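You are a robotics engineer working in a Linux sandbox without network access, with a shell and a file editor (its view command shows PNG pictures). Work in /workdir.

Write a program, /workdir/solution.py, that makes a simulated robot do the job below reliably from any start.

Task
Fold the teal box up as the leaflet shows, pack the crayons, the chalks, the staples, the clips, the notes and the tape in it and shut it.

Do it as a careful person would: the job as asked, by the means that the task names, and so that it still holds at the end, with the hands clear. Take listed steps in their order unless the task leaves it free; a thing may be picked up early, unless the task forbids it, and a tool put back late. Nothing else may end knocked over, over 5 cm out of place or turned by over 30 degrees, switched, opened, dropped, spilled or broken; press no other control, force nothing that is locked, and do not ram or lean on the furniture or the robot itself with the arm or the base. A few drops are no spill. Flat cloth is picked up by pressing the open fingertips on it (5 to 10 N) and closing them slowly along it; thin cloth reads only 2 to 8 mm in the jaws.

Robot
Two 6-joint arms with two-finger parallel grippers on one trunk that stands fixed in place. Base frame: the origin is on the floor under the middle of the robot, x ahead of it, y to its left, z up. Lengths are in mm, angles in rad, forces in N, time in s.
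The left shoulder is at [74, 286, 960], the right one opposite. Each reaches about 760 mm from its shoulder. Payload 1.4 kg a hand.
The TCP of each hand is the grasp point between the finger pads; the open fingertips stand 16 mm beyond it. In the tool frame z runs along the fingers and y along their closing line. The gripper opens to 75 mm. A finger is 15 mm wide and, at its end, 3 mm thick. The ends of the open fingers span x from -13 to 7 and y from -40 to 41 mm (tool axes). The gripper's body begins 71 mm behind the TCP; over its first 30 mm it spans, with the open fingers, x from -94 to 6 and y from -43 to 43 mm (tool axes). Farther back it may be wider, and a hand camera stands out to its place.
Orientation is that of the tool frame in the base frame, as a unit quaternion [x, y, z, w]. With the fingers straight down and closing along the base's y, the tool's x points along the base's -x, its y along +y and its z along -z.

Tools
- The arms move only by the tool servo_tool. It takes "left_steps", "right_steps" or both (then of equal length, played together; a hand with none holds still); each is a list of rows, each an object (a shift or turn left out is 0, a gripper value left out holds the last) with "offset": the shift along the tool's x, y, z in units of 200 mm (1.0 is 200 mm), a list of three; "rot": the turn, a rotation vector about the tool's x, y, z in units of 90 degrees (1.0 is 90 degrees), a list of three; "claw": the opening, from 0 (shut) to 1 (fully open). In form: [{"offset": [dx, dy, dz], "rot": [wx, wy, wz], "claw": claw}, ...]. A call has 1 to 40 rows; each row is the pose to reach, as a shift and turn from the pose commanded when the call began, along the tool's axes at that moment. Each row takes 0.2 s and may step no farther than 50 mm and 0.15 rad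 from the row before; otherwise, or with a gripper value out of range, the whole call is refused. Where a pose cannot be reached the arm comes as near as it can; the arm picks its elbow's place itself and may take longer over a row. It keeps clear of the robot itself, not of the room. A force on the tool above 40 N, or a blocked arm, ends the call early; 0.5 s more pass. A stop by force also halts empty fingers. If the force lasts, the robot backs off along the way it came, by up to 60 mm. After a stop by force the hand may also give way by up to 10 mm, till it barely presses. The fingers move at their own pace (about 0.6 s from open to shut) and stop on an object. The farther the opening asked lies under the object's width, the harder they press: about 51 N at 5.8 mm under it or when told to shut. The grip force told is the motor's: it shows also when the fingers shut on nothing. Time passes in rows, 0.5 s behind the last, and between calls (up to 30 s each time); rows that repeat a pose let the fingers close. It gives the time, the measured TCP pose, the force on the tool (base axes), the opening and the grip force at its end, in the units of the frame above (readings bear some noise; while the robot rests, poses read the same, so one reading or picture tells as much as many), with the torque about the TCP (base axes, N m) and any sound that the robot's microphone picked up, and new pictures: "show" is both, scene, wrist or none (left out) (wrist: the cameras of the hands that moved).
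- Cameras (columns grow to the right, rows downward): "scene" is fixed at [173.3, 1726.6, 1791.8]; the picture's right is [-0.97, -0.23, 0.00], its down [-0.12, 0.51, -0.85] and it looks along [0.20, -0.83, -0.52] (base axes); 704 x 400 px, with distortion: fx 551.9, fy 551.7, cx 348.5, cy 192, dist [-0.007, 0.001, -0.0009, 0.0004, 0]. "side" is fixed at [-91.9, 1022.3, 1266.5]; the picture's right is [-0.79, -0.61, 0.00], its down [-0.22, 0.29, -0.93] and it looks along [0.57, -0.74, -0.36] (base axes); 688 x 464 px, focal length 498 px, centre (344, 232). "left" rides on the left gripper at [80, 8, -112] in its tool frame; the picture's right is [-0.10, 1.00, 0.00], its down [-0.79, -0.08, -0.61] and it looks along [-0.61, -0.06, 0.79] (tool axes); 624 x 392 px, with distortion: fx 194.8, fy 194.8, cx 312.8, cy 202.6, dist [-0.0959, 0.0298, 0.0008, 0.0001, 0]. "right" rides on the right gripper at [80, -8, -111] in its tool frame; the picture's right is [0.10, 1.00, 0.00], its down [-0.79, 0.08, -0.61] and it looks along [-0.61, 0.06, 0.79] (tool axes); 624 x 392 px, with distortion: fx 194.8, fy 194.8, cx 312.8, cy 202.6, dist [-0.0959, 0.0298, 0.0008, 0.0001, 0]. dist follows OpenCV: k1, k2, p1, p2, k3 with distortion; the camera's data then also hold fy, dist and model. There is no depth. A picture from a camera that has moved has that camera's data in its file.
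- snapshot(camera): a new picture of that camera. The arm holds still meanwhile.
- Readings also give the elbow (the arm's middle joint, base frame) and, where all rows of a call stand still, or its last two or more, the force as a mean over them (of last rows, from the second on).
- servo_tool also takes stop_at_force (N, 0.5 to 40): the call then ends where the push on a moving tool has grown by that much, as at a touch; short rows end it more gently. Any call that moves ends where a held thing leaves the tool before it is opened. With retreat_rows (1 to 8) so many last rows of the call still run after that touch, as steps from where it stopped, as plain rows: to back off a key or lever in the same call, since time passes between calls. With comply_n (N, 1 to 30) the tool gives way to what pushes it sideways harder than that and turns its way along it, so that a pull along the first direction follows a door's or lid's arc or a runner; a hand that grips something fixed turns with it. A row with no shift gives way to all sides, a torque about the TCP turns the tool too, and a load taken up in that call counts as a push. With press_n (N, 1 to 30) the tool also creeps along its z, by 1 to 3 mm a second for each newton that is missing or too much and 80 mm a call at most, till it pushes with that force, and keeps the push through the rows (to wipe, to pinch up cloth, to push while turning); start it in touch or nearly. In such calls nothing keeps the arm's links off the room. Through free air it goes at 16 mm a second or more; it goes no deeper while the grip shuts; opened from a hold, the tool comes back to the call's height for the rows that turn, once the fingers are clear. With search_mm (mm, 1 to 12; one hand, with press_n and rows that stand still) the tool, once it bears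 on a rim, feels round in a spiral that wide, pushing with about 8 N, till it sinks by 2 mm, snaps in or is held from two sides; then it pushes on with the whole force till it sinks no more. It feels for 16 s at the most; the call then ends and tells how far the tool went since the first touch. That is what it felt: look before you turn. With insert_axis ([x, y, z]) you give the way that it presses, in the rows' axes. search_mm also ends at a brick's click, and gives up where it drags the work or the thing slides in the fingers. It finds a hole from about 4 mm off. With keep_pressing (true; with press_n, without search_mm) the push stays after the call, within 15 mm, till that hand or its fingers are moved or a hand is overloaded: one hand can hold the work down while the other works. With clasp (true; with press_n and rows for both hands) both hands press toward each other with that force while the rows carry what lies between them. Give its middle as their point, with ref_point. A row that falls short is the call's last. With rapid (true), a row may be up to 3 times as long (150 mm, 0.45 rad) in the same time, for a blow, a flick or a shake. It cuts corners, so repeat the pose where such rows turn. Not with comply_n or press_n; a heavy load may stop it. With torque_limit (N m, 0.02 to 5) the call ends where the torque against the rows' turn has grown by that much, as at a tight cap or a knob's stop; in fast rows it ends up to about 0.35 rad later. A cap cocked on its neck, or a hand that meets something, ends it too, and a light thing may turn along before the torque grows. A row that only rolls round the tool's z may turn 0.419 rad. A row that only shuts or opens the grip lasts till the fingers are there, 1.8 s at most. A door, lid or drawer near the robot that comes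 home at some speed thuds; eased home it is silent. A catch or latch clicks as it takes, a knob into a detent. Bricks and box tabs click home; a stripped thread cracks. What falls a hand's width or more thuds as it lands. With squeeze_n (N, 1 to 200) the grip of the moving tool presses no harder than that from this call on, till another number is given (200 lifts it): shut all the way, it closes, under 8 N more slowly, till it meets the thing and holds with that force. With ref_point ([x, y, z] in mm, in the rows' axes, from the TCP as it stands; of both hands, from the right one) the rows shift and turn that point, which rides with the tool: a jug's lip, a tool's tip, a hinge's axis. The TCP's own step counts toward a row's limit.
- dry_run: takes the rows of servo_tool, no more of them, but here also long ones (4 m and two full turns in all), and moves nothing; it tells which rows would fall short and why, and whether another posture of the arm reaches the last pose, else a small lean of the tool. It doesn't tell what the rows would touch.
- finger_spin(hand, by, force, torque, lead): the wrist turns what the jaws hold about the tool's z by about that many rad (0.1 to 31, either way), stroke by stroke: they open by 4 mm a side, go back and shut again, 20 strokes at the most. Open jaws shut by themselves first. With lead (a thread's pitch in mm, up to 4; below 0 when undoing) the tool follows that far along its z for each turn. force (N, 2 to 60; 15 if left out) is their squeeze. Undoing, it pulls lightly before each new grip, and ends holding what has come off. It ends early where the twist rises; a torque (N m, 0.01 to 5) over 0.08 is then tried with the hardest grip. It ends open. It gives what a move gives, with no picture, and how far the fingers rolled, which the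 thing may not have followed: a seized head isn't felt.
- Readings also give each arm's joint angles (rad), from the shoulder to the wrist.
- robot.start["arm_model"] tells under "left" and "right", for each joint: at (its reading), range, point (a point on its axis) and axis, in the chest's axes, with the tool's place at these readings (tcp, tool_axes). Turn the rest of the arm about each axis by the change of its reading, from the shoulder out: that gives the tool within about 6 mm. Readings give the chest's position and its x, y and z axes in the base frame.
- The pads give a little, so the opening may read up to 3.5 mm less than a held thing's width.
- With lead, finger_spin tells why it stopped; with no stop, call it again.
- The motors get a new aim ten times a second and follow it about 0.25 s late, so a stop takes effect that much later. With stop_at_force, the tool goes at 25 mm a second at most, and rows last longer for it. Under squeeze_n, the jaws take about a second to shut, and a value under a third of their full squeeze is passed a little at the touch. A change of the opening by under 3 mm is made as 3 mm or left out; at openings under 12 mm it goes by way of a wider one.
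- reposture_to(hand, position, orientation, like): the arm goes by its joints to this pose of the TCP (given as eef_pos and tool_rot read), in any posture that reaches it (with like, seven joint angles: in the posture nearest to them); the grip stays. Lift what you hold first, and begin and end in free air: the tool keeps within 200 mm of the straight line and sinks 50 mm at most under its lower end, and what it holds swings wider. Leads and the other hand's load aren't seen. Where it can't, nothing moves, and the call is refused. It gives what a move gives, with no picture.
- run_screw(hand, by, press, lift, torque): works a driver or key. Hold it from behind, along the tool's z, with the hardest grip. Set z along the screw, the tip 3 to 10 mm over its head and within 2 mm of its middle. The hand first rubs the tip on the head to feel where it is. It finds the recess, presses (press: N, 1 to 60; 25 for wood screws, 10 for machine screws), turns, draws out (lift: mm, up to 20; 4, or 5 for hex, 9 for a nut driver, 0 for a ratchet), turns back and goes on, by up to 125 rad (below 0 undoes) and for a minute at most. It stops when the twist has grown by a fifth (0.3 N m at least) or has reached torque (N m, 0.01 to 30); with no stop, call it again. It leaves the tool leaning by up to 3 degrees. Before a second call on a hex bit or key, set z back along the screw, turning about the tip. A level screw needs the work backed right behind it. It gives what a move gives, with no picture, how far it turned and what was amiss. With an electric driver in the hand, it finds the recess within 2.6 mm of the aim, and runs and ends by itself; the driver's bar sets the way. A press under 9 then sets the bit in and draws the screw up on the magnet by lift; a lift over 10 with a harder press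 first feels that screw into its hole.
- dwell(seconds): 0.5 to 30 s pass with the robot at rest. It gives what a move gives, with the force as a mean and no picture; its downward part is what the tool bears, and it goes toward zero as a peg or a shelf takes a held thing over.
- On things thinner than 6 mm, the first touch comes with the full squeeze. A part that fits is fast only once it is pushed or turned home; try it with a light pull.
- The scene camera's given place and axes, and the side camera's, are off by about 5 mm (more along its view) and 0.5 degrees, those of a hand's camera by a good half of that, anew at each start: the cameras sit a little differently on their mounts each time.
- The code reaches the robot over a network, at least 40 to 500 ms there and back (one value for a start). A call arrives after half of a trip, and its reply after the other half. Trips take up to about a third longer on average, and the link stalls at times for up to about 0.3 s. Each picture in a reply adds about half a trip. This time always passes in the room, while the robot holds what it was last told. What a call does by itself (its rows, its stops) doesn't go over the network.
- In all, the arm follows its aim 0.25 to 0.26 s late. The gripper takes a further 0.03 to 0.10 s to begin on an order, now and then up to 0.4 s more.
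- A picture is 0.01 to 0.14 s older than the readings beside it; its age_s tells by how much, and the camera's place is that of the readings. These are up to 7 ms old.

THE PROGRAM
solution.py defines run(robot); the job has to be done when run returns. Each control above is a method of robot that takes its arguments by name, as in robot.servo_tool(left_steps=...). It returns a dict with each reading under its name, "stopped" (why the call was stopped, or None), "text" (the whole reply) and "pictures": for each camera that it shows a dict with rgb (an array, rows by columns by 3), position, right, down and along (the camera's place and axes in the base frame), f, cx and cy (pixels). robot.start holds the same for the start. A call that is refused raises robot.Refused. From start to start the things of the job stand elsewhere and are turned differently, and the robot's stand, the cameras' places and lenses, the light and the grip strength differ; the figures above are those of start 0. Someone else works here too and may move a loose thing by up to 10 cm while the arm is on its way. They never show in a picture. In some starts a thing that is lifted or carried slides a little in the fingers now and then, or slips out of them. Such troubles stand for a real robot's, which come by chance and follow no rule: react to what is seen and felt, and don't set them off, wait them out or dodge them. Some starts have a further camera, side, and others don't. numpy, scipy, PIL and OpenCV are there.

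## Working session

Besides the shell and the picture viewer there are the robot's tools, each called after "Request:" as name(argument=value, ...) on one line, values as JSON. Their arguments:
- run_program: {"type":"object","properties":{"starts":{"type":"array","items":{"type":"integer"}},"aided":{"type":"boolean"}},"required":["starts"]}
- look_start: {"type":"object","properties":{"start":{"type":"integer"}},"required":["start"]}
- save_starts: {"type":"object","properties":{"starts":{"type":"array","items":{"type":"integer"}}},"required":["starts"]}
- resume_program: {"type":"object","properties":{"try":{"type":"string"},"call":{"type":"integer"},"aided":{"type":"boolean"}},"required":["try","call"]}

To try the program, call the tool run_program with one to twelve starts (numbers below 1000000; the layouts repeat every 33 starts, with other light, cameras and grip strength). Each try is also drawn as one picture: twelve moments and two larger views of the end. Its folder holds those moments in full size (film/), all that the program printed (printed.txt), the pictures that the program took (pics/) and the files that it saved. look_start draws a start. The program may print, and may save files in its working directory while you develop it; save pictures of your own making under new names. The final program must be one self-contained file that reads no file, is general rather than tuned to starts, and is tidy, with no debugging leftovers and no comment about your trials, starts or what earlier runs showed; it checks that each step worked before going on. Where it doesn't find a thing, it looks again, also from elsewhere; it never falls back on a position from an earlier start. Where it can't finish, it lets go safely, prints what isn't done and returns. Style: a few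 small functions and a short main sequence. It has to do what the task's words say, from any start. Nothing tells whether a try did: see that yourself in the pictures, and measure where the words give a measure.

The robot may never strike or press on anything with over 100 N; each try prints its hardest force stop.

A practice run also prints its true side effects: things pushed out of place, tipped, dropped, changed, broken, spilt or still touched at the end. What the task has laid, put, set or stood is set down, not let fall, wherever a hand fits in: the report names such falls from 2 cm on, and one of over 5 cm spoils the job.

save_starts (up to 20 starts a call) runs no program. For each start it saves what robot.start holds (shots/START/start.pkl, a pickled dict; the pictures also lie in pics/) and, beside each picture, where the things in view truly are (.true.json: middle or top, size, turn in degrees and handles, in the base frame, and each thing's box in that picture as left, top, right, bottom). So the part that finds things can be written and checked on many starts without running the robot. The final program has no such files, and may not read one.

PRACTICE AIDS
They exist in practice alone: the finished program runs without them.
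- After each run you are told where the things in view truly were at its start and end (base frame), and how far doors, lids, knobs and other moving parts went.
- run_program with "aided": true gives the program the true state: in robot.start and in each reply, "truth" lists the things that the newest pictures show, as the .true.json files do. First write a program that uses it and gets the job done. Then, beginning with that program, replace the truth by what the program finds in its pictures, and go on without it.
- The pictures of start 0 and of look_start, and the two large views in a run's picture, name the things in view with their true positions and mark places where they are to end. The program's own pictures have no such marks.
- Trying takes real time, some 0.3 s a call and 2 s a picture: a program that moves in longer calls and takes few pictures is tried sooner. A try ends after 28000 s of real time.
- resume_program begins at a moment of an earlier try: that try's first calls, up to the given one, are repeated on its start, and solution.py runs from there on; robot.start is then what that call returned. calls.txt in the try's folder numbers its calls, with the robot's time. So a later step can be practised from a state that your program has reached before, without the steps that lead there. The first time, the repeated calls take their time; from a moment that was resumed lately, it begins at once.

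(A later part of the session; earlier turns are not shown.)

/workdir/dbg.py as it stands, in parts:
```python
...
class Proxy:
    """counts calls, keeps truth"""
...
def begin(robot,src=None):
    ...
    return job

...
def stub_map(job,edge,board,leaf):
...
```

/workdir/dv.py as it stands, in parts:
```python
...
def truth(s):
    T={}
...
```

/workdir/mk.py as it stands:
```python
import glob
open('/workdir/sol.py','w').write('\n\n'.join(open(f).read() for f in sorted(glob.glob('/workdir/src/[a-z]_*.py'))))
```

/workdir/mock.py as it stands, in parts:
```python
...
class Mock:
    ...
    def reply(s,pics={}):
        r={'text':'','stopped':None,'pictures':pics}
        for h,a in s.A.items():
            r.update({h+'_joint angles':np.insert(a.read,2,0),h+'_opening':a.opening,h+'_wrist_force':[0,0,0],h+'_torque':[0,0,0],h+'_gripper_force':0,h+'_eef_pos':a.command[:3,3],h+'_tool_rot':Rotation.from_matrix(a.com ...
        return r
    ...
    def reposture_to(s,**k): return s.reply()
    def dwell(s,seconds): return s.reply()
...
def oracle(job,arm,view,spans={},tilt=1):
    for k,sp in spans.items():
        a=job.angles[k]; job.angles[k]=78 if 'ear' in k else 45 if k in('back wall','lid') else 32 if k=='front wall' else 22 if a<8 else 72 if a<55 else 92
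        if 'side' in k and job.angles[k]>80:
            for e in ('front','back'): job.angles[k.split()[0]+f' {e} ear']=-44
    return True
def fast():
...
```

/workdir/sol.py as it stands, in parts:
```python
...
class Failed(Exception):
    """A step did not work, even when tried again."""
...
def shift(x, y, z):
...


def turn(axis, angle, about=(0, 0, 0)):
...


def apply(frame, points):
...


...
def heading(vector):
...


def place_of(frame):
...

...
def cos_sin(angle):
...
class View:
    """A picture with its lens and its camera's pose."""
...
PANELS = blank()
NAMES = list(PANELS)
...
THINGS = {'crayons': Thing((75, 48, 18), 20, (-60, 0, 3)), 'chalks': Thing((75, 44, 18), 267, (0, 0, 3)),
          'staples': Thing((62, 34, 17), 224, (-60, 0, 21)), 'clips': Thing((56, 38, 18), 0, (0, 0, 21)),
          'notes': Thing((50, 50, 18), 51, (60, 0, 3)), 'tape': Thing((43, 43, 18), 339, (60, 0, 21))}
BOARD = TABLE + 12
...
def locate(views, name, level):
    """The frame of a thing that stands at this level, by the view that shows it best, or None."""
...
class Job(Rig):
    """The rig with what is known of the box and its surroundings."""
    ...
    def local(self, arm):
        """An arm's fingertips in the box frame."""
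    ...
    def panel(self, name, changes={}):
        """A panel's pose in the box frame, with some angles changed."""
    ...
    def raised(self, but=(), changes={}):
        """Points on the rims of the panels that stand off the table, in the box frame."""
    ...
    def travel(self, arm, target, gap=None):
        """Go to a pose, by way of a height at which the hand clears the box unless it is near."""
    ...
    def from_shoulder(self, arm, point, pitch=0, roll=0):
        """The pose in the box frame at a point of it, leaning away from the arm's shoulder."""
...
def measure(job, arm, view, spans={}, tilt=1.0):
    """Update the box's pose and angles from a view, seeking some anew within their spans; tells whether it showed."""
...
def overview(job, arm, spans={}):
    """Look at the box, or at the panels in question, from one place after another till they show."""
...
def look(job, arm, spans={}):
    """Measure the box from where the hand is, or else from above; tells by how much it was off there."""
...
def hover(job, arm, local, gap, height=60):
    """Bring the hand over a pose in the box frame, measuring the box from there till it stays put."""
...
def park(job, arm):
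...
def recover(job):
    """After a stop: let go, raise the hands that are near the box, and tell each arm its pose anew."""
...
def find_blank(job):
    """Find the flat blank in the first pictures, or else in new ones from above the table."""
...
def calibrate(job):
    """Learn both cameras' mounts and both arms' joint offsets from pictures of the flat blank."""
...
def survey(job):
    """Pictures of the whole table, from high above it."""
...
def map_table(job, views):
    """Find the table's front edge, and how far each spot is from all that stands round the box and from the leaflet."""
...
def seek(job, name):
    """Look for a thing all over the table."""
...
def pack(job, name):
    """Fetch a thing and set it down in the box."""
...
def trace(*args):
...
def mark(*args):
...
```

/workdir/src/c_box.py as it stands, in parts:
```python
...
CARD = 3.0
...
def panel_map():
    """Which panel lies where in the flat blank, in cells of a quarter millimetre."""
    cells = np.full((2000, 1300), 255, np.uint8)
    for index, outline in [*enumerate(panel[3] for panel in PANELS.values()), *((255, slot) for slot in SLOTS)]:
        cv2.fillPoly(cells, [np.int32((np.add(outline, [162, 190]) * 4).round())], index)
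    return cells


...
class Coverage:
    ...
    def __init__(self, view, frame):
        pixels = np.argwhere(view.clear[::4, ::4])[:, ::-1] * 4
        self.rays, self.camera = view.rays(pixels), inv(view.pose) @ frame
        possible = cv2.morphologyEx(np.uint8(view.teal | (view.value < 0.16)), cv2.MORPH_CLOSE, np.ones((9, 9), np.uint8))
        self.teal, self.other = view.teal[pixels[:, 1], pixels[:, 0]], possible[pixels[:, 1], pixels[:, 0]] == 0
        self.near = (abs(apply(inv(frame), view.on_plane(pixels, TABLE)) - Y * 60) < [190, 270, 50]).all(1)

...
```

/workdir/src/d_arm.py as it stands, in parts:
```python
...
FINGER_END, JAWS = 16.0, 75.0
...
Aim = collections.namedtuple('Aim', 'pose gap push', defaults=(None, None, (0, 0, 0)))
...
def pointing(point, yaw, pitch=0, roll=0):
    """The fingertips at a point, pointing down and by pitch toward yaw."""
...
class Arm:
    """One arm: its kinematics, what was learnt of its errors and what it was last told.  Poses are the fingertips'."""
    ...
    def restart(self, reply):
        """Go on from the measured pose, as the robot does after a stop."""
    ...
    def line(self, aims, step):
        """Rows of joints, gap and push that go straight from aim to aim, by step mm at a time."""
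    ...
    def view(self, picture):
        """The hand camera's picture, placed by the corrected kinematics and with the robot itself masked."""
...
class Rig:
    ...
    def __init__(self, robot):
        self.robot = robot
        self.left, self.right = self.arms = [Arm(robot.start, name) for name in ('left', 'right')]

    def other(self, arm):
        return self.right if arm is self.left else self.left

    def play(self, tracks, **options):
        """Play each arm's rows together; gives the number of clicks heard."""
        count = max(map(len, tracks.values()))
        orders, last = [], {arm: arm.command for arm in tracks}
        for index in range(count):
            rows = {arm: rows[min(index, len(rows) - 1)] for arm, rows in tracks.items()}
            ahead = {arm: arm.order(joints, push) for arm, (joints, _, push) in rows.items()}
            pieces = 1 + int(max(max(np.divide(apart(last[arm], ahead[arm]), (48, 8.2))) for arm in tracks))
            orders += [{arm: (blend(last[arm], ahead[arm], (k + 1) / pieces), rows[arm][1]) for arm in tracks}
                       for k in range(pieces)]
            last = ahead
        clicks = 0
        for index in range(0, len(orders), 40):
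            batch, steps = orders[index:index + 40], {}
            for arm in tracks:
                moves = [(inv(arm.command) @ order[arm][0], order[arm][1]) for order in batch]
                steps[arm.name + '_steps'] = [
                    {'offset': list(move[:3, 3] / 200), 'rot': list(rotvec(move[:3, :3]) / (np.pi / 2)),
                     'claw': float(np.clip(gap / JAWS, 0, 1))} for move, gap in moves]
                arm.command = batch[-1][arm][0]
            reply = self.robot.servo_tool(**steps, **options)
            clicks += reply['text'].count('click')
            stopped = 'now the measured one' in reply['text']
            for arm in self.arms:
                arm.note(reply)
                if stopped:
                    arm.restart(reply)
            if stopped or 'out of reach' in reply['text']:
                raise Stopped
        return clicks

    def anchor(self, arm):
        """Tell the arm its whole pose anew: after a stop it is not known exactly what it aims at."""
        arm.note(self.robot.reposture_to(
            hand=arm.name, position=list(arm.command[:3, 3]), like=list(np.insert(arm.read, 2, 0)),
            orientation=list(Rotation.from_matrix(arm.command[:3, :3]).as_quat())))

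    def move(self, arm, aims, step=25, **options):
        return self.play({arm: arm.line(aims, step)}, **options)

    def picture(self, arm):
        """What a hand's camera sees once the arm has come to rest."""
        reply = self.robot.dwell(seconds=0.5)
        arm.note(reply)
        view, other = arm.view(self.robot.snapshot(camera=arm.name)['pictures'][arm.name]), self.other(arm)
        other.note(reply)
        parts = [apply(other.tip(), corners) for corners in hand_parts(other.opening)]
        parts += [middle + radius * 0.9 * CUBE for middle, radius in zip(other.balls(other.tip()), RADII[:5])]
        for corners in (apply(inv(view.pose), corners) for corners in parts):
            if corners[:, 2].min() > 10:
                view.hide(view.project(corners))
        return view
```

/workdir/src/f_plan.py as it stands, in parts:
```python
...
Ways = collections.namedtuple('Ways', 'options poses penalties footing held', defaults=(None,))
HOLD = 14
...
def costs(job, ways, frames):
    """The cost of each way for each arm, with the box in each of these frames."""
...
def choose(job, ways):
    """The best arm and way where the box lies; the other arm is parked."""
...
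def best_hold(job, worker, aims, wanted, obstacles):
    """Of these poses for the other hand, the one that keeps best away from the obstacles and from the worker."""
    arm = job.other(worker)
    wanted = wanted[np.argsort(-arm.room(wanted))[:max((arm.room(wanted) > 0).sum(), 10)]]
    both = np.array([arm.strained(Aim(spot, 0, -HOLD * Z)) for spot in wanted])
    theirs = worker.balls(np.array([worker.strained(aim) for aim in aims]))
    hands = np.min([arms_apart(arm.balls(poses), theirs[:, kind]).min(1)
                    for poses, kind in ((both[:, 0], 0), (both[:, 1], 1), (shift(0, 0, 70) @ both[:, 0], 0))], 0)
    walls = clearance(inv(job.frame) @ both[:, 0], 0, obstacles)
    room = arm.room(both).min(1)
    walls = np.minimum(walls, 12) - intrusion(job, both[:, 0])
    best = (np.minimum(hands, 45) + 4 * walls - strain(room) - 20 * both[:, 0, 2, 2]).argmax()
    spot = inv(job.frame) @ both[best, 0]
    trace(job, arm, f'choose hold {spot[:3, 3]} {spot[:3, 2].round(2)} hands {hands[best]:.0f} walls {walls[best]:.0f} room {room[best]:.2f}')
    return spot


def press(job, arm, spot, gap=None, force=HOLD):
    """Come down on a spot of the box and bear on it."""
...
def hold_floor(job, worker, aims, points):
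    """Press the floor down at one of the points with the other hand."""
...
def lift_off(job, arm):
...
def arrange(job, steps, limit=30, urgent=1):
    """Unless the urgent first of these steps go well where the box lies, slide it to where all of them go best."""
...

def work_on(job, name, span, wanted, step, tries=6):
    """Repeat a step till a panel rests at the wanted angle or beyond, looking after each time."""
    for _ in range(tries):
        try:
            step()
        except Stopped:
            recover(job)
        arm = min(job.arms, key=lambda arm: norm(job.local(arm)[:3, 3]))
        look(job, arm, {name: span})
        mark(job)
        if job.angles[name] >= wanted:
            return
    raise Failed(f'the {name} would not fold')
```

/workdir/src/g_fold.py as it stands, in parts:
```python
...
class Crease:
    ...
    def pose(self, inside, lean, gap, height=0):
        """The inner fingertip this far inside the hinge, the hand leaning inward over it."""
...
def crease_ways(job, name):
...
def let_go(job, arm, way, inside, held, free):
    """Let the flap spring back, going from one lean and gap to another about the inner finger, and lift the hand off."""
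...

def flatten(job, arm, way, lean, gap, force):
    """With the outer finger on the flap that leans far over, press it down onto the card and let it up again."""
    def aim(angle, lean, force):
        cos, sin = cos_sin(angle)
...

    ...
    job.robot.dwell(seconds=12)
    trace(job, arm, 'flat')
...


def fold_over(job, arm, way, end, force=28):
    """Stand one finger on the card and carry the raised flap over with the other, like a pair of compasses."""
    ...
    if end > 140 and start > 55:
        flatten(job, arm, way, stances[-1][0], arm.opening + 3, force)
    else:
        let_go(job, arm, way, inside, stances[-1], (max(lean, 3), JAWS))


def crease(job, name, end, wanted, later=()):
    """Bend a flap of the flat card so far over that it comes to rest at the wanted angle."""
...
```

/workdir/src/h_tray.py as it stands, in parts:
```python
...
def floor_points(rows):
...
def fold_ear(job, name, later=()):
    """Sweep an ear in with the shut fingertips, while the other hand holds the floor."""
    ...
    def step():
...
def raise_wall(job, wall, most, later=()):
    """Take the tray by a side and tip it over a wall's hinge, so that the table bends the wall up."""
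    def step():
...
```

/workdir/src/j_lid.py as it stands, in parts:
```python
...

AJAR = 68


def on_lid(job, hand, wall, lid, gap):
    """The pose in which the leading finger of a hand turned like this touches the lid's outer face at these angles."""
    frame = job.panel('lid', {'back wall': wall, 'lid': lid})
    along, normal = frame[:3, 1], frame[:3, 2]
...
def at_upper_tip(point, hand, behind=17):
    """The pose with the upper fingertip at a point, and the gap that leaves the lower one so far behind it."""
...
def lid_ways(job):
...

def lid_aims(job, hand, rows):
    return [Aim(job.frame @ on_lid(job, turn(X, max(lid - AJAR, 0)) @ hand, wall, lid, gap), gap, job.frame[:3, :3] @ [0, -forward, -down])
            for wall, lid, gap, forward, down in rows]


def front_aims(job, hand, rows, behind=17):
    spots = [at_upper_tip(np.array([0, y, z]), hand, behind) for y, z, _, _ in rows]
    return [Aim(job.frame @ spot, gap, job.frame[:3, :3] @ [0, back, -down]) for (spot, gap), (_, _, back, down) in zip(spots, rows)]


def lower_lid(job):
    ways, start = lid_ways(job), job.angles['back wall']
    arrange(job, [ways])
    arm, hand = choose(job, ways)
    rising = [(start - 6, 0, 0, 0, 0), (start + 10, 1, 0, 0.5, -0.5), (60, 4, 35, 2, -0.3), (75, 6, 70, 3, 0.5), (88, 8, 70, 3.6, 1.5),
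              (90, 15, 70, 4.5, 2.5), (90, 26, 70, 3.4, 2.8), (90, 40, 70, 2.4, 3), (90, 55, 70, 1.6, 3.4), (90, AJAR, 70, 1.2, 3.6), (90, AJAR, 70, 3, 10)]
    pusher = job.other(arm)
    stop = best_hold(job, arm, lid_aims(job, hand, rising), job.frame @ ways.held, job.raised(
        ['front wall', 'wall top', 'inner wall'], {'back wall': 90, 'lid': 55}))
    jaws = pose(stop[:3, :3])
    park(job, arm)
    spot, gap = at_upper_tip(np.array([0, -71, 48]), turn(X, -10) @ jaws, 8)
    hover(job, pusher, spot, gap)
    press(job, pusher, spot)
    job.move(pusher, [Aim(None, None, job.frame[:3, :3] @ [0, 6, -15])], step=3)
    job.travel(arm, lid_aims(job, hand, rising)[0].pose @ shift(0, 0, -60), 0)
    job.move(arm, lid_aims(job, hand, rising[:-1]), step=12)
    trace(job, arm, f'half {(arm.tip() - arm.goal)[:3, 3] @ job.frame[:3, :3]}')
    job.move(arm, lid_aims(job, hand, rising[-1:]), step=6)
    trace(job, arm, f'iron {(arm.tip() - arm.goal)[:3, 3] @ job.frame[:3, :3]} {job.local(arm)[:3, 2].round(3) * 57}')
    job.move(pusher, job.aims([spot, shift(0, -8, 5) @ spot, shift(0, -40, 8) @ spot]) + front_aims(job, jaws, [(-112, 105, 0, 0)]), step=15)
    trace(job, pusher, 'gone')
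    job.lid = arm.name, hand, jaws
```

```bash
cd /workdir; cp -r src src_083; python3 - <<'EOF'
import re
def sub(f,a,b,n=1):
    s=open(f).read(); assert s.count(a)>=1,(f,a); open(f,'w').write(s.replace(a,b) if n==0 else s.replace(a,b,n))
# coverage: fill holes
sub('src/c_box.py','''        possible = cv2.morphologyEx(np.uint8(view.teal | (view.value < 0.16)), cv2.MORPH_CLOSE, np.ones((9, 9), np.uint8))
        self.teal, self.other = view.teal[pixels[:, 1], pixels[:, 0]], possible[pixels[:, 1], pixels[:, 0]] == 0
''','''        bright = np.uint8(~view.teal & (view.value > 0.16)) * view.clear
        _, parts, stats, _ = cv2.connectedComponentsWithStats(cv2.morphologyEx(bright, cv2.MORPH_OPEN, np.ones((9, 9))))
        other = (parts > 0) & (stats[parts, cv2.CC_STAT_AREA] > 3000)
        self.teal, self.other = view.teal[pixels[:, 1], pixels[:, 0]], other[pixels[:, 1], pixels[:, 0]]
''')
# clicks are counted centrally
sub('src/d_arm.py','''        self.left, self.right = self.arms = [Arm(robot.start, name) for name in ('left', 'right')]
''','''        self.left, self.right = self.arms = [Arm(robot.start, name) for name in ('left', 'right')]
        self.clicks = 0

    def note(self, reply):
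        self.clicks += reply['text'].count('click')
        for arm in self.arms:
            arm.note(reply)
''')
sub('src/d_arm.py','''"""Play each arm's rows together; gives the number of clicks heard."""''','''"""Play each arm's rows together."""''')
sub('src/d_arm.py','''        clicks = 0
        for index''','''        for index''')
sub('src/d_arm.py','''            clicks += reply['text'].count('click')
            stopped = 'now the measured one' in reply['text']
            for arm in self.arms:
                arm.note(reply)
                if stopped:
                    arm.restart(reply)
            if stopped or 'out of reach' in reply['text']:
                raise Stopped
        return clicks
''','''            self.note(reply)
            stopped = 'now the measured one' in reply['text']
            for arm in self.arms if stopped else ():
                arm.restart(reply)
            if stopped or 'out of reach' in reply['text']:
                raise Stopped
''')
sub('src/d_arm.py','''        arm.note(self.robot.reposture_to(''','''        self.note(self.robot.reposture_to(''')
sub('src/d_arm.py','''        return self.play({arm: arm.line(aims, step)}, **options)
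''','''        self.play({arm: arm.line(aims, step)}, **options)

    def wait(self, seconds):
        self.note(self.robot.dwell(seconds=seconds))
''')
sub('src/d_arm.py','''        reply = self.robot.dwell(seconds=0.5)
        arm.note(reply)
''','''        self.wait(0.5)
''')
sub('src/d_arm.py','''        other.note(reply)
''','')
# flatten as a compass
s=open('src/g_fold.py').read()
a=s.index('def flatten'); b=s.index('def fold_over')
s=s[:a]+'''def flatten(job, arm, way, inside, force=29):
    """With the outer fingertip on the flap that leans far over, press it down onto the card and let it up again."""
    def aim(angle, force):
        cos, sin = cos_sin(angle)
        tip = (way.length - 7) * np.array([cos, sin]) + CARD / 2 * np.array([sin, -cos - 1]) + [inside, 0]
        return Aim(job.frame @ way.pose(inside, heading(tip), norm(tip)), norm(tip), -force * Z)

    job.move(arm, [aim(angle, force) for angle in (138, 144, 150, 156, 162, 168, 174, 174, 174)], step=8, squeeze_n=200)
    job.wait(15)
    trace(job, arm, 'flat')
    job.move(arm, [aim(angle, force) for angle, force in ((165, 20), (150, 14), (135, 12))], step=8)


'''+s[b:]
s=s.replace('''        flatten(job, arm, way, stances[-1][0], arm.opening + 3, force)
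    else:
        let_go(job, arm, way, inside, stances[-1], (max(lean, 3), JAWS))
''','''        flatten(job, arm, way, inside)
    let_go(job, arm, way, inside, stances[-1], (max(lean, 3), JAWS))
''').replace('def fold_over(job, arm, way, end, force=28):','def fold_over(job, arm, way, end):')
open('src/g_fold.py','w').write(s)

open('src/h_tray.py','a').write('''

# The front flap's way over the ears: the angles of its three creases, the hand's lean and gap, the push in and up.
ROLLING = [(90, 20, 9, 8, 55, 8, -6), (91, 45, 9, 8, 55, 6, -9), (91, 65, 9, 5, 55, 3, -10), (91, 88, 10, 0, 55, 0, -12),
           (91, 90, 25, 0, 44, -1, -16), (91, 85, 50, 0, 30, 0, -14), (91, 80, 80, 0, 14, 0, -10), (90, 90, 90, 0, 9, 0, -5)]
FLAP = ['front wall', 'wall top', 'inner wall']


def behind_flap(job, hand, wall, top, fold, lean, gap):
    """The pose with the inner fingertip behind the front flap's end, at these angles of its creases."""
    flip, pitch = hand
    edge = apply(job.panel('inner wall', dict(zip(FLAP, (wall, top, fold)))), [-20 * flip, -169, 0])
    cos, sin = cos_sin(max(wall + top + fold, 100 - lean))
    tip = np.maximum(edge + 11 * np.array([0, cos, -sin]) - Y * 3 * (wall + top + fold < 190), [-np.inf, -np.inf, 0])
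    return pointing(tip, 90, lean, 90 * flip) @ turn(Y, -pitch) @ shift(0, -flip * gap / 2, 0)


def astride(hand, rock=0):
    """The pose with the jaws deep down on both sides of the double wall."""
    flip, pitch = hand
    return pointing([-10 * flip, -68, 16], 90, 0, 90 * flip) @ turn(Y, -pitch) @ turn(Y, -rock, -15 * Z)


def roll_ways(job):
    hands = list(itertools.product((1, -1), (0, 10, 20)))
    poses = np.array([[behind_flap(job, hand, 30, 0, 0, 10, 55), behind_flap(job, hand, *ROLLING[0][:5]), astride(hand, -12),
                       astride(hand, 12), behind_flap(job, hand, *ROLLING[4][:5])] for hand in hands])
    return Ways(hands, poses, [10 - pitch / 2 for _, pitch in hands], floor_points([-74, 55]), floor_points([30, 55]))


def top_ways():
    spots = np.array([turn(Y, tilt, np.array([0, -66, 50])) @ pointing([0, -66, 50], 90, 4, roll)
                      for tilt in range(-30, 31, 10) for roll in (0, 180)])
    return Ways(spots, spots[:, None], 60 * (1 + spots[:, 2, 2]), floor_points([-74, 0]))


def rock_in(job, arm, hand):
    """Squeeze the double wall and rock it downward, so that its tabs find their slots."""
    job.move(arm, job.aims([astride(hand)] * 6, 0), squeeze_n=24)
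    rocks = [astride(hand, rock) for rock in (0, 12, -12, 12, -12, 12, -12, 0) for _ in range(3)]
    job.move(arm, job.aims(rocks, 0, 21), step=10)
    trace(job, arm, 'rocked')
    job.move(arm, job.aims([astride(hand)] * 2) + job.aims([astride(hand)] * 4 + [shift(0, 0, 90) @ astride(hand)], 50),
             squeeze_n=200)


def roll_flap(job):
    """Roll the front flap over the ears with one finger and squeeze it shut against the other; tells whether it is."""
    def path():
        wall, top, fold = (job.angles[name] for name in FLAP)
        rows = [(wall, top, fold, 10, 55, -2, 0), (max(70, wall), top + 5, fold + 4, 10, 55, 4, -1)]
        rows += [row for row in ROLLING if sum(row[:3]) > sum(rows[1][:3])]
        return [Aim(job.frame @ behind_flap(job, hand, *row[:5]), row[4], job.frame[:3, :3] @ [0, *row[5:]]) for row in rows]

    arrange(job, [roll_ways(job), top_ways()])
    arm, hand = choose(job, roll_ways(job))
    hover(job, arm, inv(job.frame) @ path()[0].pose, 55, 40)
    aims = path()
    hold_floor(job, arm, aims, floor_points([30, 55]))
    for part in (aims[:-7], aims[-7:-5], aims[-5:-4], aims[-4:-2], aims[-2:] + [aims[-1]._replace(gap=0)] * 4):
        job.move(arm, part + part[-1:], step=5, squeeze_n=200)
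        trace(job, arm, 'roll')
    shut = 7 < arm.opening < 12
    job.move(arm, [Aim(None, 20 if shut else 55)] * 3 + job.aims([astride(hand) if shut else shift(0, 0, 90) @ astride(hand)]), step=8)
    lift_off(job, job.other(arm))
    if shut:
        job.angles.update(dict.fromkeys([*FLAP, 'left side', 'right side', 'left front ear', 'right front ear'], 90))
        rock_in(job, arm, hand)
    return shut


def lock_wall(job):
    """Make the double front wall and press it down till its tabs click home."""
    for attempt in range(6):
        if job.angles['inner wall'] != 90:
            if attempt:
                overview(job, job.left, {name: (0, 100) for name in FLAP})
            if not roll_flap(job):
                continue
        elif not job.clicks:
            arm, hand = choose(job, roll_ways(job))
            hover(job, arm, astride(hand), 40)
            job.move(arm, job.aims([astride(hand)]), step=8)
            rock_in(job, arm, hand)
        mark(job)
        arrange(job, [top_ways()])
        arm, spot = choose(job, top_ways())
        hover(job, arm, spot, 0, 80)
        press(job, arm, spot, 0, 22)
        trace(job, arm, 'top')
        job.move(arm, job.aims([spot, shift(0, 0, 80) @ spot]))
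        if job.clicks:
            return
    raise Failed('the front wall would not lock')
''')

s=open('src/j_lid.py').read()
s=s[:s.index('def lid_aims')]+'''def lid_aims(job, hand, rows):
    """Aims on the lid from rows of the wall's and the lid's angle, the gap, and the push forward and down."""
    return [Aim(job.frame @ on_lid(job, turn(X, max(lid - AJAR, 0)) @ hand, wall, lid, gap), gap,
                job.frame[:3, :3] @ [0, -forward, -down]) for wall, lid, gap, forward, down in rows]


def front_aims(job, jaws, rows):
    """Aims at the box's front from rows of the upper fingertip's y and z, and the push back and down."""
    spots = [at_upper_tip(np.array([0, y, z]), jaws) for y, z, _, _ in rows]
    return [Aim(job.frame @ spot, gap, job.frame[:3, :3] @ [0, back, -down])
            for (spot, gap), (_, _, back, down) in zip(spots, rows)]


def lower_lid(job, arm, hand):
    """Bring the back wall up and the lid over till it is ajar, while the other hand holds the front; gives its turn."""
    wall, lid = job.angles['back wall'], job.angles['lid']
    rising = [(wall - 6, lid, 0, 0, 0), (wall + 10, lid + 1, 0, 0.5, -0.5)]
    rising += [(row[0], max(row[1], min(lid + row[0] - wall, AJAR)), *row[2:]) for row in LOWERING if row[0] > wall + 10]
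    pusher = job.other(arm)
    obstacles = job.raised(FLAP, {'back wall': 90, 'lid': 55})
    jaws = pose(best_hold(job, arm, lid_aims(job, hand, rising), job.frame @ lid_ways(job).held, obstacles)[:3, :3])
    spot, gap = at_upper_tip(np.array([0, -71, 48]), turn(X, -10) @ jaws, 8)
    park(job, arm)
    hover(job, pusher, spot, gap)
    press(job, pusher, spot)
    job.move(pusher, [Aim(None, None, job.frame[:3, :3] @ [0, 6, -15])], step=3)
    job.travel(arm, lid_aims(job, hand, rising)[0].pose @ shift(0, 0, -60), 0)
    job.move(arm, lid_aims(job, hand, rising), step=12)
    job.move(arm, lid_aims(job, hand, [(90, AJAR, 70, 3, 10)]), step=6)
    trace(job, arm, f'iron {(arm.tip() - arm.goal)[:3, 3] @ job.frame[:3, :3]}')
    job.move(pusher, job.aims([spot, shift(0, -8, 5) @ spot, shift(0, -40, 8) @ spot])
             + front_aims(job, jaws, [(-112, 105, 0, 0)]), step=15)
    return jaws


def tuck_in(job, arm, hand, jaws):
    """Bend the tuck in with the other hand's upper fingertip, lower the lid behind the front wall and press it home."""
    pusher = job.other(arm)
    job.move(pusher, front_aims(job, jaws, [(-86, 92, 0, 0), (-77, 79, 0, 0)]), step=10)
    for rows, lid, forward, down in TUCKING:
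        job.play({pusher: pusher.line(front_aims(job, jaws, rows), 3),
                  arm: arm.line(lid_aims(job, hand, [(90, lid, 70, forward, down)]), 3)})
        trace(job, pusher, f'tuck {(pusher.tip() - pusher.goal)[:3, 3] @ job.frame[:3, :3]}')
    job.move(pusher, front_aims(job, jaws, [(-110, 65, 0, 0), (-120, 130, 0, 0)]), step=15)
    job.move(arm, lid_aims(job, hand, [(90, 88, 70, 3, 24)] + [(90, 94, 70, 3, 24)] * 4), step=3)
    trace(job, arm, 'home')
    job.move(arm, lid_aims(job, hand, [(90, 90, 70, 0, 0)]))
    job.move(arm, [Aim(shift(0, 0, 8) @ arm.goal), Aim(shift(0, 0, 160) @ arm.goal)], step=15)


def shut_lid(job):
    """Shut the lid, and see that it stays down."""
    for _ in range(4):
        arrange(job, [lid_ways(job)])
        arm, hand = choose(job, lid_ways(job))
        try:
            tuck_in(job, arm, hand, lower_lid(job, arm, hand))
        except Stopped:
            recover(job)
        park(job, job.other(arm))
        job.wait(15)
        mark(job)
        if is_shut(job, arm):
            return
    raise Failed('the lid would not stay shut')


def is_shut(job, arm):
    """Whether the box is seen shut; if not, its angles are measured anew."""
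    before = dict(job.angles)
    job.angles.update({'back wall': 90, 'lid': 90, 'tuck': 90})
    for height, roll in ((200, 0), (200, 50)):
        job.travel(arm, job.frame @ job.from_shoulder(arm, Z * height, 20, roll), JAWS)
        if measure(job, arm, job.picture(arm), {'lid': (30, 92)}) and job.angles['lid'] > 80:
            return True
    job.angles.update({'back wall': 45, 'lid': 40, 'tuck': before['tuck']})
    overview(job, arm, {'back wall': (20, 92), 'lid': (0, 80)})
    return False
'''
s=s.replace('''AJAR = 68
''','''AJAR = 68
LOWERING = [(60, 4, 35, 2, -0.3), (75, 6, 70, 3, 0.5), (88, 8, 70, 3.6, 1.5), (90, 15, 70, 4.5, 2.5), (90, 26, 70, 3.4, 2.8),
            (90, 40, 70, 2.4, 3), (90, 55, 70, 1.6, 3.4), (90, AJAR, 70, 1.2, 3.6)]
TUCKING = [([(-71, 75, 3, 1), (-66, 72, 6, 1), (-60, 72, 8, 0), (-58, 73, 12, 0)], AJAR, 10, 12),
           ([(-58, 62, 12, 0)], 75, 10, 18), ([(-59, 55, 12, 0)], 80, 10, 22), ([(-62, 55, 3, 0), (-75, 56, 0, 0)], 82, 4, 22)]
''')
open('src/j_lid.py','w').write(s)

open('src/k_main.py','w').write('''# ---------------------------------------------------------------- the job

def get_bearings(job):
    """Find the blank, learn the arms' errors on it, map the table and find the things to pack."""
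    find_blank(job)
    if not any(calibrate(job) for _ in range(3)):
        raise Failed('the box could not be measured')
    views = survey(job)
    map_table(job, views)
    job.things = {name: locate(views, name, BOARD) for name in THINGS}
    for name in THINGS:
        if job.things[name] is None:
            seek(job, name)


def fold_sides(job):
    sides = sorted(['left side', 'right side'], key=lambda name: costs(job, crease_ways(job, name), job.frame[None]).min())
    for name in sides:
        crease(job, name, 166, 86)


def fold_front(job):
    for name in ('left front ear', 'right front ear'):
        fold_ear(job, name)
    raise_wall(job, 'front wall', 70, [roll_ways(job)])


def fold_back(job):
    for name in ('left back ear', 'right back ear'):
        fold_ear(job, name)
    crease(job, 'left wing', 166, 92, ['right wing', 'tuck'])
    crease(job, 'right wing', 166, 92, ['tuck'])
    crease(job, 'tuck', 130, 60)
    raise_wall(job, 'back wall', 80)


def pack_all(job):
    for name in sorted(job.things, key=lambda name: THINGS[name].slot[2]):
        pack(job, name)


def persist(job, step):
    """Do a step, taking it up again where a move was cut short."""
    for _ in range(4):
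        try:
            return step(job)
        except (Stopped, job.robot.Refused):
            recover(job)
    raise Failed('the arms were stopped again and again')


def run(robot):
    job = Job(robot)
    steps = {'finding the box and the things': get_bearings, 'folding the sides': fold_sides,
             'raising the front': fold_front, 'locking the front wall': lock_wall,
             'folding the back and the flaps of the lid': fold_back, 'packing': pack_all, 'shutting the lid': shut_lid}
    try:
        for title in list(steps):
            persist(job, steps[title])
            del steps[title]
        print('The box is folded, packed and shut.')
    except Failed as trouble:
        print(f'Given up, as {trouble}. Not done: {"; ".join(steps)}.')
        recover(job)
    for arm in job.arms:
        with contextlib.suppress(Stopped):
            park(job, arm)
''')
s=open('src/f_plan.py').read()
s=s.replace('''    for _ in range(tries):
        try:
            step()
''','''    for _ in range(tries):
        if job.angles[name] >= wanted:
            return
        try:
            step()
''').replace('''        mark(job)
        if job.angles[name] >= wanted:
            return
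    raise Failed(f'the {name} would not fold')''','''        mark(job)
    if job.angles[name] < wanted - 6:
        raise Failed(f'the {name} would not fold')''')
open('src/f_plan.py','w').write(s)
EOF
python3 mk.py; cat dv.py | head -40; cat tmap.py; grep -n "ear" src/*.py | grep -n "\-44\|-4[0-9]" | head
```

```text
import numpy as np, cv2, json, pickle, glob
from scipy.spatial.transform import Rotation as Rot
np.set_printoptions(precision=2,suppress=True,linewidth=200)
def loadpic(f):
    c=json.load(open(f.replace('.png','.json'))); c={k:(np.array(v) if isinstance(v,list) else v) for k,v in c.items()}
    c['rgb']=cv2.imread(f)[:,:,::-1].copy(); return c
def camT(c):
    T=np.eye(4); R=np.array([c['right'],c['down'],c['along']]).T
    u,_,v=np.linalg.svd(R); T[:3,:3]=u@v; T[:3,3]=c['position']; return T
def proj(c,T,P):
    q=(np.asarray(P,float)-T[:3,3])@T[:3,:3]; z=np.maximum(q[...,2],1e-3)
    x,y=q[...,0]/z,q[...,1]/z; r=x*x+y*y
    k1,k2,p1,p2,k3=c.get('dist',np.zeros(5)); g=1+k1*r+k2*r*r+k3*r**3
    u=x*g+2*p1*x*y+p2*(r+2*x*x); v=y*g+p1*(r+2*y*y)+2*p2*x*y
    return np.stack([u*c['f']+c['cx'],v*c.get('fy',c['f'])+c['cy']],-1)
def truth(s):
    T={}
    for f in glob.glob(f'/workdir/shots/{s}/pics/*.true.json'):
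        for t in json.load(open(f))['things']: T[t['name']]=t
    return T
def boxT(x,y,yaw,z=740):
    T=np.eye(4); T[:3,:3]=Rot.from_euler('z',yaw,degrees=True).as_matrix(); T[:3,3]=[x,y,z]; return T
def rectify(c,T,x0,x1,y0,y1,s,z):
    X,Y=np.meshgrid(np.arange(x0,x1,1/s),np.arange(y1,y0,-1/s))
    uv=proj(c,T,np.stack([X,Y,X*0+z],-1)).astype(np.float32)
    return cv2.remap(c['rgb'],uv[...,0],uv[...,1],cv2.INTER_CUBIC)
def save(f,im,g=1): cv2.imwrite(f,np.clip(im[:,:,::-1]*float(g),0,255).astype(np.uint8))
def tile(ims,n):
    ims=list(ims)
    while len(ims)%n: ims.append(ims[0]*0)
    return np.vstack([np.hstack(ims[i:i+n]) for i in range(0,len(ims),n)])
from dbg import *
import glob
def load(f):
    V,frame,T=pickle.load(open(f,'rb')); out=[]
    for rgb,P,fo,c,d,clear in V:
        cv2_blur=cv2.GaussianBlur; cv2.GaussianBlur=lambda a,*k:a
        v=View(dict(rgb=rgb,right=P[:3,0],down=P[:3,1],along=P[:3,2],position=P[:3,3],f=fo[0],fy=fo[1],cx=c[0],cy=c[1],dist=d)); cv2.GaussianBlur=cv2_blur; v.clear=clear; out.append(v)
    return out,frame,T
if __name__=='__main__':
  ims=[]
  for f in sys.argv[1:]:
    V,frame,T=load(f); job=type('J',(),{})(); job.frame=frame; t0=time.time(); job.things={k:locate(V,k,BOARD) for k in THINGS}; print(time.time()-t0); b=T['teal box']; W=on_table(*b['centre'][:2],b['yaw'])@inv(frame); print([(k,(apply(W,f[:3,3])-T[k]['centre'])[:2].round(),round((place_of(W@f)[2]-T[k]['yaw']+45)%90-45)) for k,f in job.things.items()]); map_table(job,V)
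    cells = np.dstack([*np.indices(MAP_SHAPE) * MAP_CELL + MAP_CORNER[:, None, None], np.full(MAP_SHAPE, TABLE)])
    acc=np.zeros((*MAP_SHAPE,3)); w=np.zeros(MAP_SHAPE)+1e-20
    for v in V:
        p=apply(inv(v.pose),cells); px=v.project(p); k=sample(v.clear,px,0)*(p[...,2]>.45*norm(p,axis=-1))/norm(p,axis=-1)**6; w+=k
        acc+=np.dstack([sample(v.rgb[...,c],px) for c in (2,1,0)])*k[...,None]
    im=np.uint8(np.clip(acc/w[...,None]*1.4,0,255)); im[(job.clearing>0)&(job.clearing<=5)]=(0,0,255); im[(job.airspace>0)&(job.airspace<=5)]=(0,255,0); im[int(job.edge/4)]=(255,0,0)
    ims.append(im[::-1,::-1]); print(f,job.edge)
  cv2.imwrite('v/a.png',dv.tile(ims,4) if (dv:=__import__('dv')) else 0)
```

```bash
cd /workdir; python3 - <<'EOF'
import dv,numpy as np
for s in range(33):
    T=dv.truth(s)
    if s==0: print({k:(t['centre'],t.get('size'),t.get('yaw')) for k,t in T.items() if 'teal box ' not in k})
    b=T['teal box']; o=[k for k in T if 'board' in k][0]; l=[k for k in T if 'leaflet' in k][0]
    print(s,b['centre'][:2],b['yaw'],'board',T[o]['centre'][:2],T[o]['yaw'],'leaf',T[l]['centre'][:2],T[l]['yaw'])
EOF
cat lay2.py | head -30
```

```text
{'teal box': ([463.0, 122.0, 741.0], [213.0, 148.0, 3.0], -69.0), 'crayons': ([338.0, -229.0, 761.0], [75.0, 48.0, 18.0], 61.0), 'chalks': ([392.0, -133.0, 761.0], [75.0, 44.0, 18.0], 61.0), 'staples': ([415.0, -272.0, 760.0], [62.0, 34.0, 17.0], 61.0), 'clips': ([469.0, -176.0, 761.0], [56.0, 38.0, 18.0], 61.0), 'notes': ([491.0, -315.0, 761.0], [50.0, 50.0, 18.0], 61.0), 'tape': ([546.0, -219.0, 761.0], [44.0, 42.0, 18.0], 61.0), 'order board': ([442.0, -224.0, 746.0], [210.0, 260.0, 12.0], 61.0)}
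from dv import *
import sys
ims=[]
for s in map(int,sys.argv[1:]):
    T=truth(s); 
    c=loadpic(f'shots/{s}/pics/000_scene.png')
    W=np.linalg.inv(boxT(0,0,-90))
    im=np.ascontiguousarray(rectify(c,W@camT(c),-900,500,0,1100,.26,0))
    im=np.clip(im*(130/np.percentile(im,80)),0,255).astype(np.uint8)
    P=lambda x,y:(int((900-y)*.26),int((1100-x)*.26))
    for x in range(100,1100,100): cv2.line(im,P(x,900),P(x,880),(255,0,0))
    cv2.circle(im,P(60,300),4,(255,0,0),-1); cv2.circle(im,P(60,-300),4,(255,0,0),-1)
    cv2.putText(im,str(s),(3,14),0,.5,(255,255,0),1); ims.append(im)
save('v/a.png',tile(ims,5))Traceback (most recent call last):
  File "<stdin>", line 5, in <module>
IndexError: list index out of range
```

```bash
cd /workdir; python3 - <<'EOF'
def sub(f,a,b,n=1):
    s=open(f).read(); assert s.count(a)>=1,(f,a); open(f,'w').write(s.replace(a,b) if n==0 else s.replace(a,b,n))
sub('src/f_plan.py','''def work_on(job, name, span, wanted, step, tries=6):
    """Repeat a step till a panel rests at the wanted angle or beyond, looking after each time."""
''','''def work_on(job, name, span, wanted, step, tries=6):
    """Repeat a step till a panel rests at the wanted angle or beyond, looking after each time."""
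''')
sub('src/f_plan.py','''        try:
            step()
        except Stopped:
            recover(job)
        arm = min(job.arms, key=lambda arm: norm(job.local(arm)[:3, 3]))
        look(job, arm, {name: span})
''','''        ears = [ear for ear in NAMES if PANELS[ear][0] == name and job.angles[name] > 55]
        try:
            step()
        except Stopped:
            recover(job)
        arm = min(job.arms, key=lambda arm: norm(job.local(arm)[:3, 3]))
        look(job, arm, {name: span, **dict.fromkeys(ears, (-60, 8))})
''')
EOF
python3 mk.py
cat > mockall.py <<'EOF'
"""planner check on layouts with the kinematic mock"""
from mock import *
import mock,io,contextlib,os
fast()
def prep(n):
    m=Mock(n); job=begin(m); job.frame=m.B; T=dv.truth(n)
    job.things={k:shift(*T[k]['centre'][:2],BOARD)@turn(Z,T[k]['yaw']) for k in THINGS}
    o=T['order board']; v=View(m.start['pictures']['scene'])
    try: e=EDGES[n]
    except: map_table(job,[v]); e=job.edge
    stub_map(job,e,(*o['centre'][:2],o['yaw']),(e+345,250))
    return m,job
EDGES={}
if __name__=='__main__':
  os.makedirs('/tmp/m',exist_ok=True); os.chdir('/tmp/m')
  for n in map(int,sys.argv[1:]):
    m,job=prep(n); out=[f'{n} e{job.edge:.0f} {place_of(job.frame).round()}']
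    def tr(j,a,tag,*k):
        if tag.startswith('choose hold'): 
            w=tag.split(); h,wl,r=float(w[-5]),float(w[-3]),float(w[-1])
            if h<15 or wl<5 or r<0.05: out.append(f'HOLD({h:.0f},{wl:.0f},{r})')
        elif tag.startswith('choose'): out.append(a.name[0]+tag.split()[1])
        elif tag.startswith('arrange'): out.append('>'+','.join(tag.split('[')[1].replace(']','').split()))
    sol.trace=tr; sol.is_shut=lambda *a:True
    rk=sol.rock_in
    def rock(j,*a): j.clicks=2; rk(j,*a); j.robot.rb.width=2.5
    sol.rock_in=rock
    for st in (fold_sides,fold_front,lock_wall,fold_back,pack_all,shut_lid):
        out.append('|'); m.width=8.7 if st is lock_wall else 2.5; t0=time.process_time()
        try: st(job)
        except Exception as e:
            import traceback; out.append(traceback.format_exc()[-600:]); break
    sol.rock_in=rk
    print(*out,'rows',m.rows,flush=True)
EOF
sed -i "s/job.angles\[k\]=78 if 'ear' in k else/job.angles[k]=-44 if sp[1]==8 else 78 if 'ear' in k else/; s/72 if a<55 else 92/72 if a<55 else 94/" mock.py
time python3 mockall.py 15 0
```

```text
Traceback (most recent call last):
  File "/workdir/mockall.py", line 17, in <module>
    m,job=prep(n); out=[f'{n} e{job.edge:.0f} {place_of(job.frame).round()}']
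          ~~~~^^^
  File "/workdir/mockall.py", line 8, in prep
    o=T['order board']; v=View(m.start['pictures']['scene'])
      ~^^^^^^^^^^^^^^^
KeyError: 'order board'

real	0m2.102s
user	0m1.884s
sys	0m0.379s
```

```bash
cd /workdir; python3 - <<'EOF'
s=open('mockall.py').read()
s=s.replace("o=T['order board'];","o=T.get('order board') or {'centre':np.mean([T[k]['centre'] for k in THINGS],0),'yaw':T['crayons']['yaw']};")
s=s.replace("for k in THINGS}\n","for k in THINGS if k in T}\n").replace("for k in THINGS],0)","for k in THINGS if k in T],0)")
open('mockall.py','w').write(s)
import dv
for n in range(33):
    T=dv.truth(n); print(n,[k for k in ('crayons','chalks','staples','clips','notes','tape','order board') if k not in T],end='; ')
EOF
time python3 mockall.py 15 0
```

```text
0 []; 1 ['order board']; 2 ['order board']; 3 ['order board']; 4 ['order board']; 5 ['order board']; 6 []; 7 ['order board']; 8 []; 9 ['order board']; 10 []; 11 ['order board']; 12 ['order board']; 13 ['order board']; 14 []; 15 ['order board']; 16 []; 17 ['order board']; 18 ['order board']; 19 []; 20 []; 21 ['order board']; 22 []; 23 ['order board']; 24 ['order board']; 25 ['order board']; 26 ['order board']; 27 []; 28 ['order board']; 29 []; 30 ['order board']; 31 ['order board']; 32 ['order board']; 15 e308 [409. 184. -99.] | l0 l0 l0 l0 l0 l0 | l3 r8 >408.,220.,165. l-0 | l7 l0 | l22 HOLD(-10,12,0.19) >433.,80.,75. l0 >558.,150.,60. l0 l0 l0 l0 l0 l0 >483.,150.,30. l0 l0 >458.,185.,-15. l29 | >383.,80.,-15. r0 r1 r1 r0 r2 r3 | l19 rows 3070
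0 e232 [463. 122. -69.] | l17 l17 l17 l26 l26 l26 | l7 r0 l3 | r24 l0 | l3 >357.,150.,-120. r1 l17 l17 l17 l15 l15 l15 >282.,220.,-120. l0 l0 >407.,290.,-180. l28 | >382.,150.,165. r2 r2 r1 r3 r2 r1 | r19 rows 2940
real	1m26.218s
user	1m22.937s
sys	0m4.109s
```

```bash
cd /workdir; cat >> dbg.py <<'EOF'

def full(robot,src=None,steps=None):
    """whole job with a log file; prints a short summary"""
    import builtins,traceback,io
    out=sys.stdout; sys.stdout=log=open('log.txt','w',buffering=1); notes=[]; t0=time.time()
    def wrapstep(name):
        f=getattr(sol,name)
        def g(job,*a,**k):
            n=job.robot.n; print(f'#### {n} {name}',*[x for x in a if isinstance(x,str)]); r=f(job,*a,**k)
            if name in TOP: notes.append(f'{name[:9]}:{job.robot.n}'); mark(job,name)
            return r
        setattr(sol,name,g)
    TOP=('get_bearings','fold_sides','fold_front','lock_wall','fold_back','pack_all','shut_lid')
    for name in TOP+('crease','fold_ear','raise_wall','pack','recover','seek','roll_flap','lower_lid'): wrapstep(name)
    try:
        if src or steps:
            job=begin(robot,src); job.__dict__.setdefault('clicks',0)
            for st in steps: sol.persist(job,getattr(sol,st) if isinstance(st,str) else st)
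        else: sol.run(Proxy(robot))
    except Exception: traceback.print_exc(file=log)
    sys.stdout=out; log.close(); L=open('log.txt').read().split('\n')
    print(*notes,f'{time.time()-t0:.0f}s stops',sum('stopped in' in l for l in L),'BAD',sum(' BAD ' in l for l in L)); print(L[-2][:200])
EOF
cat > solution.py <<'EOF'
import sys; sys.path.insert(0,'/workdir')
from dbg import *
def run(robot): full(robot)
EOF
```

```text
(no output)
```

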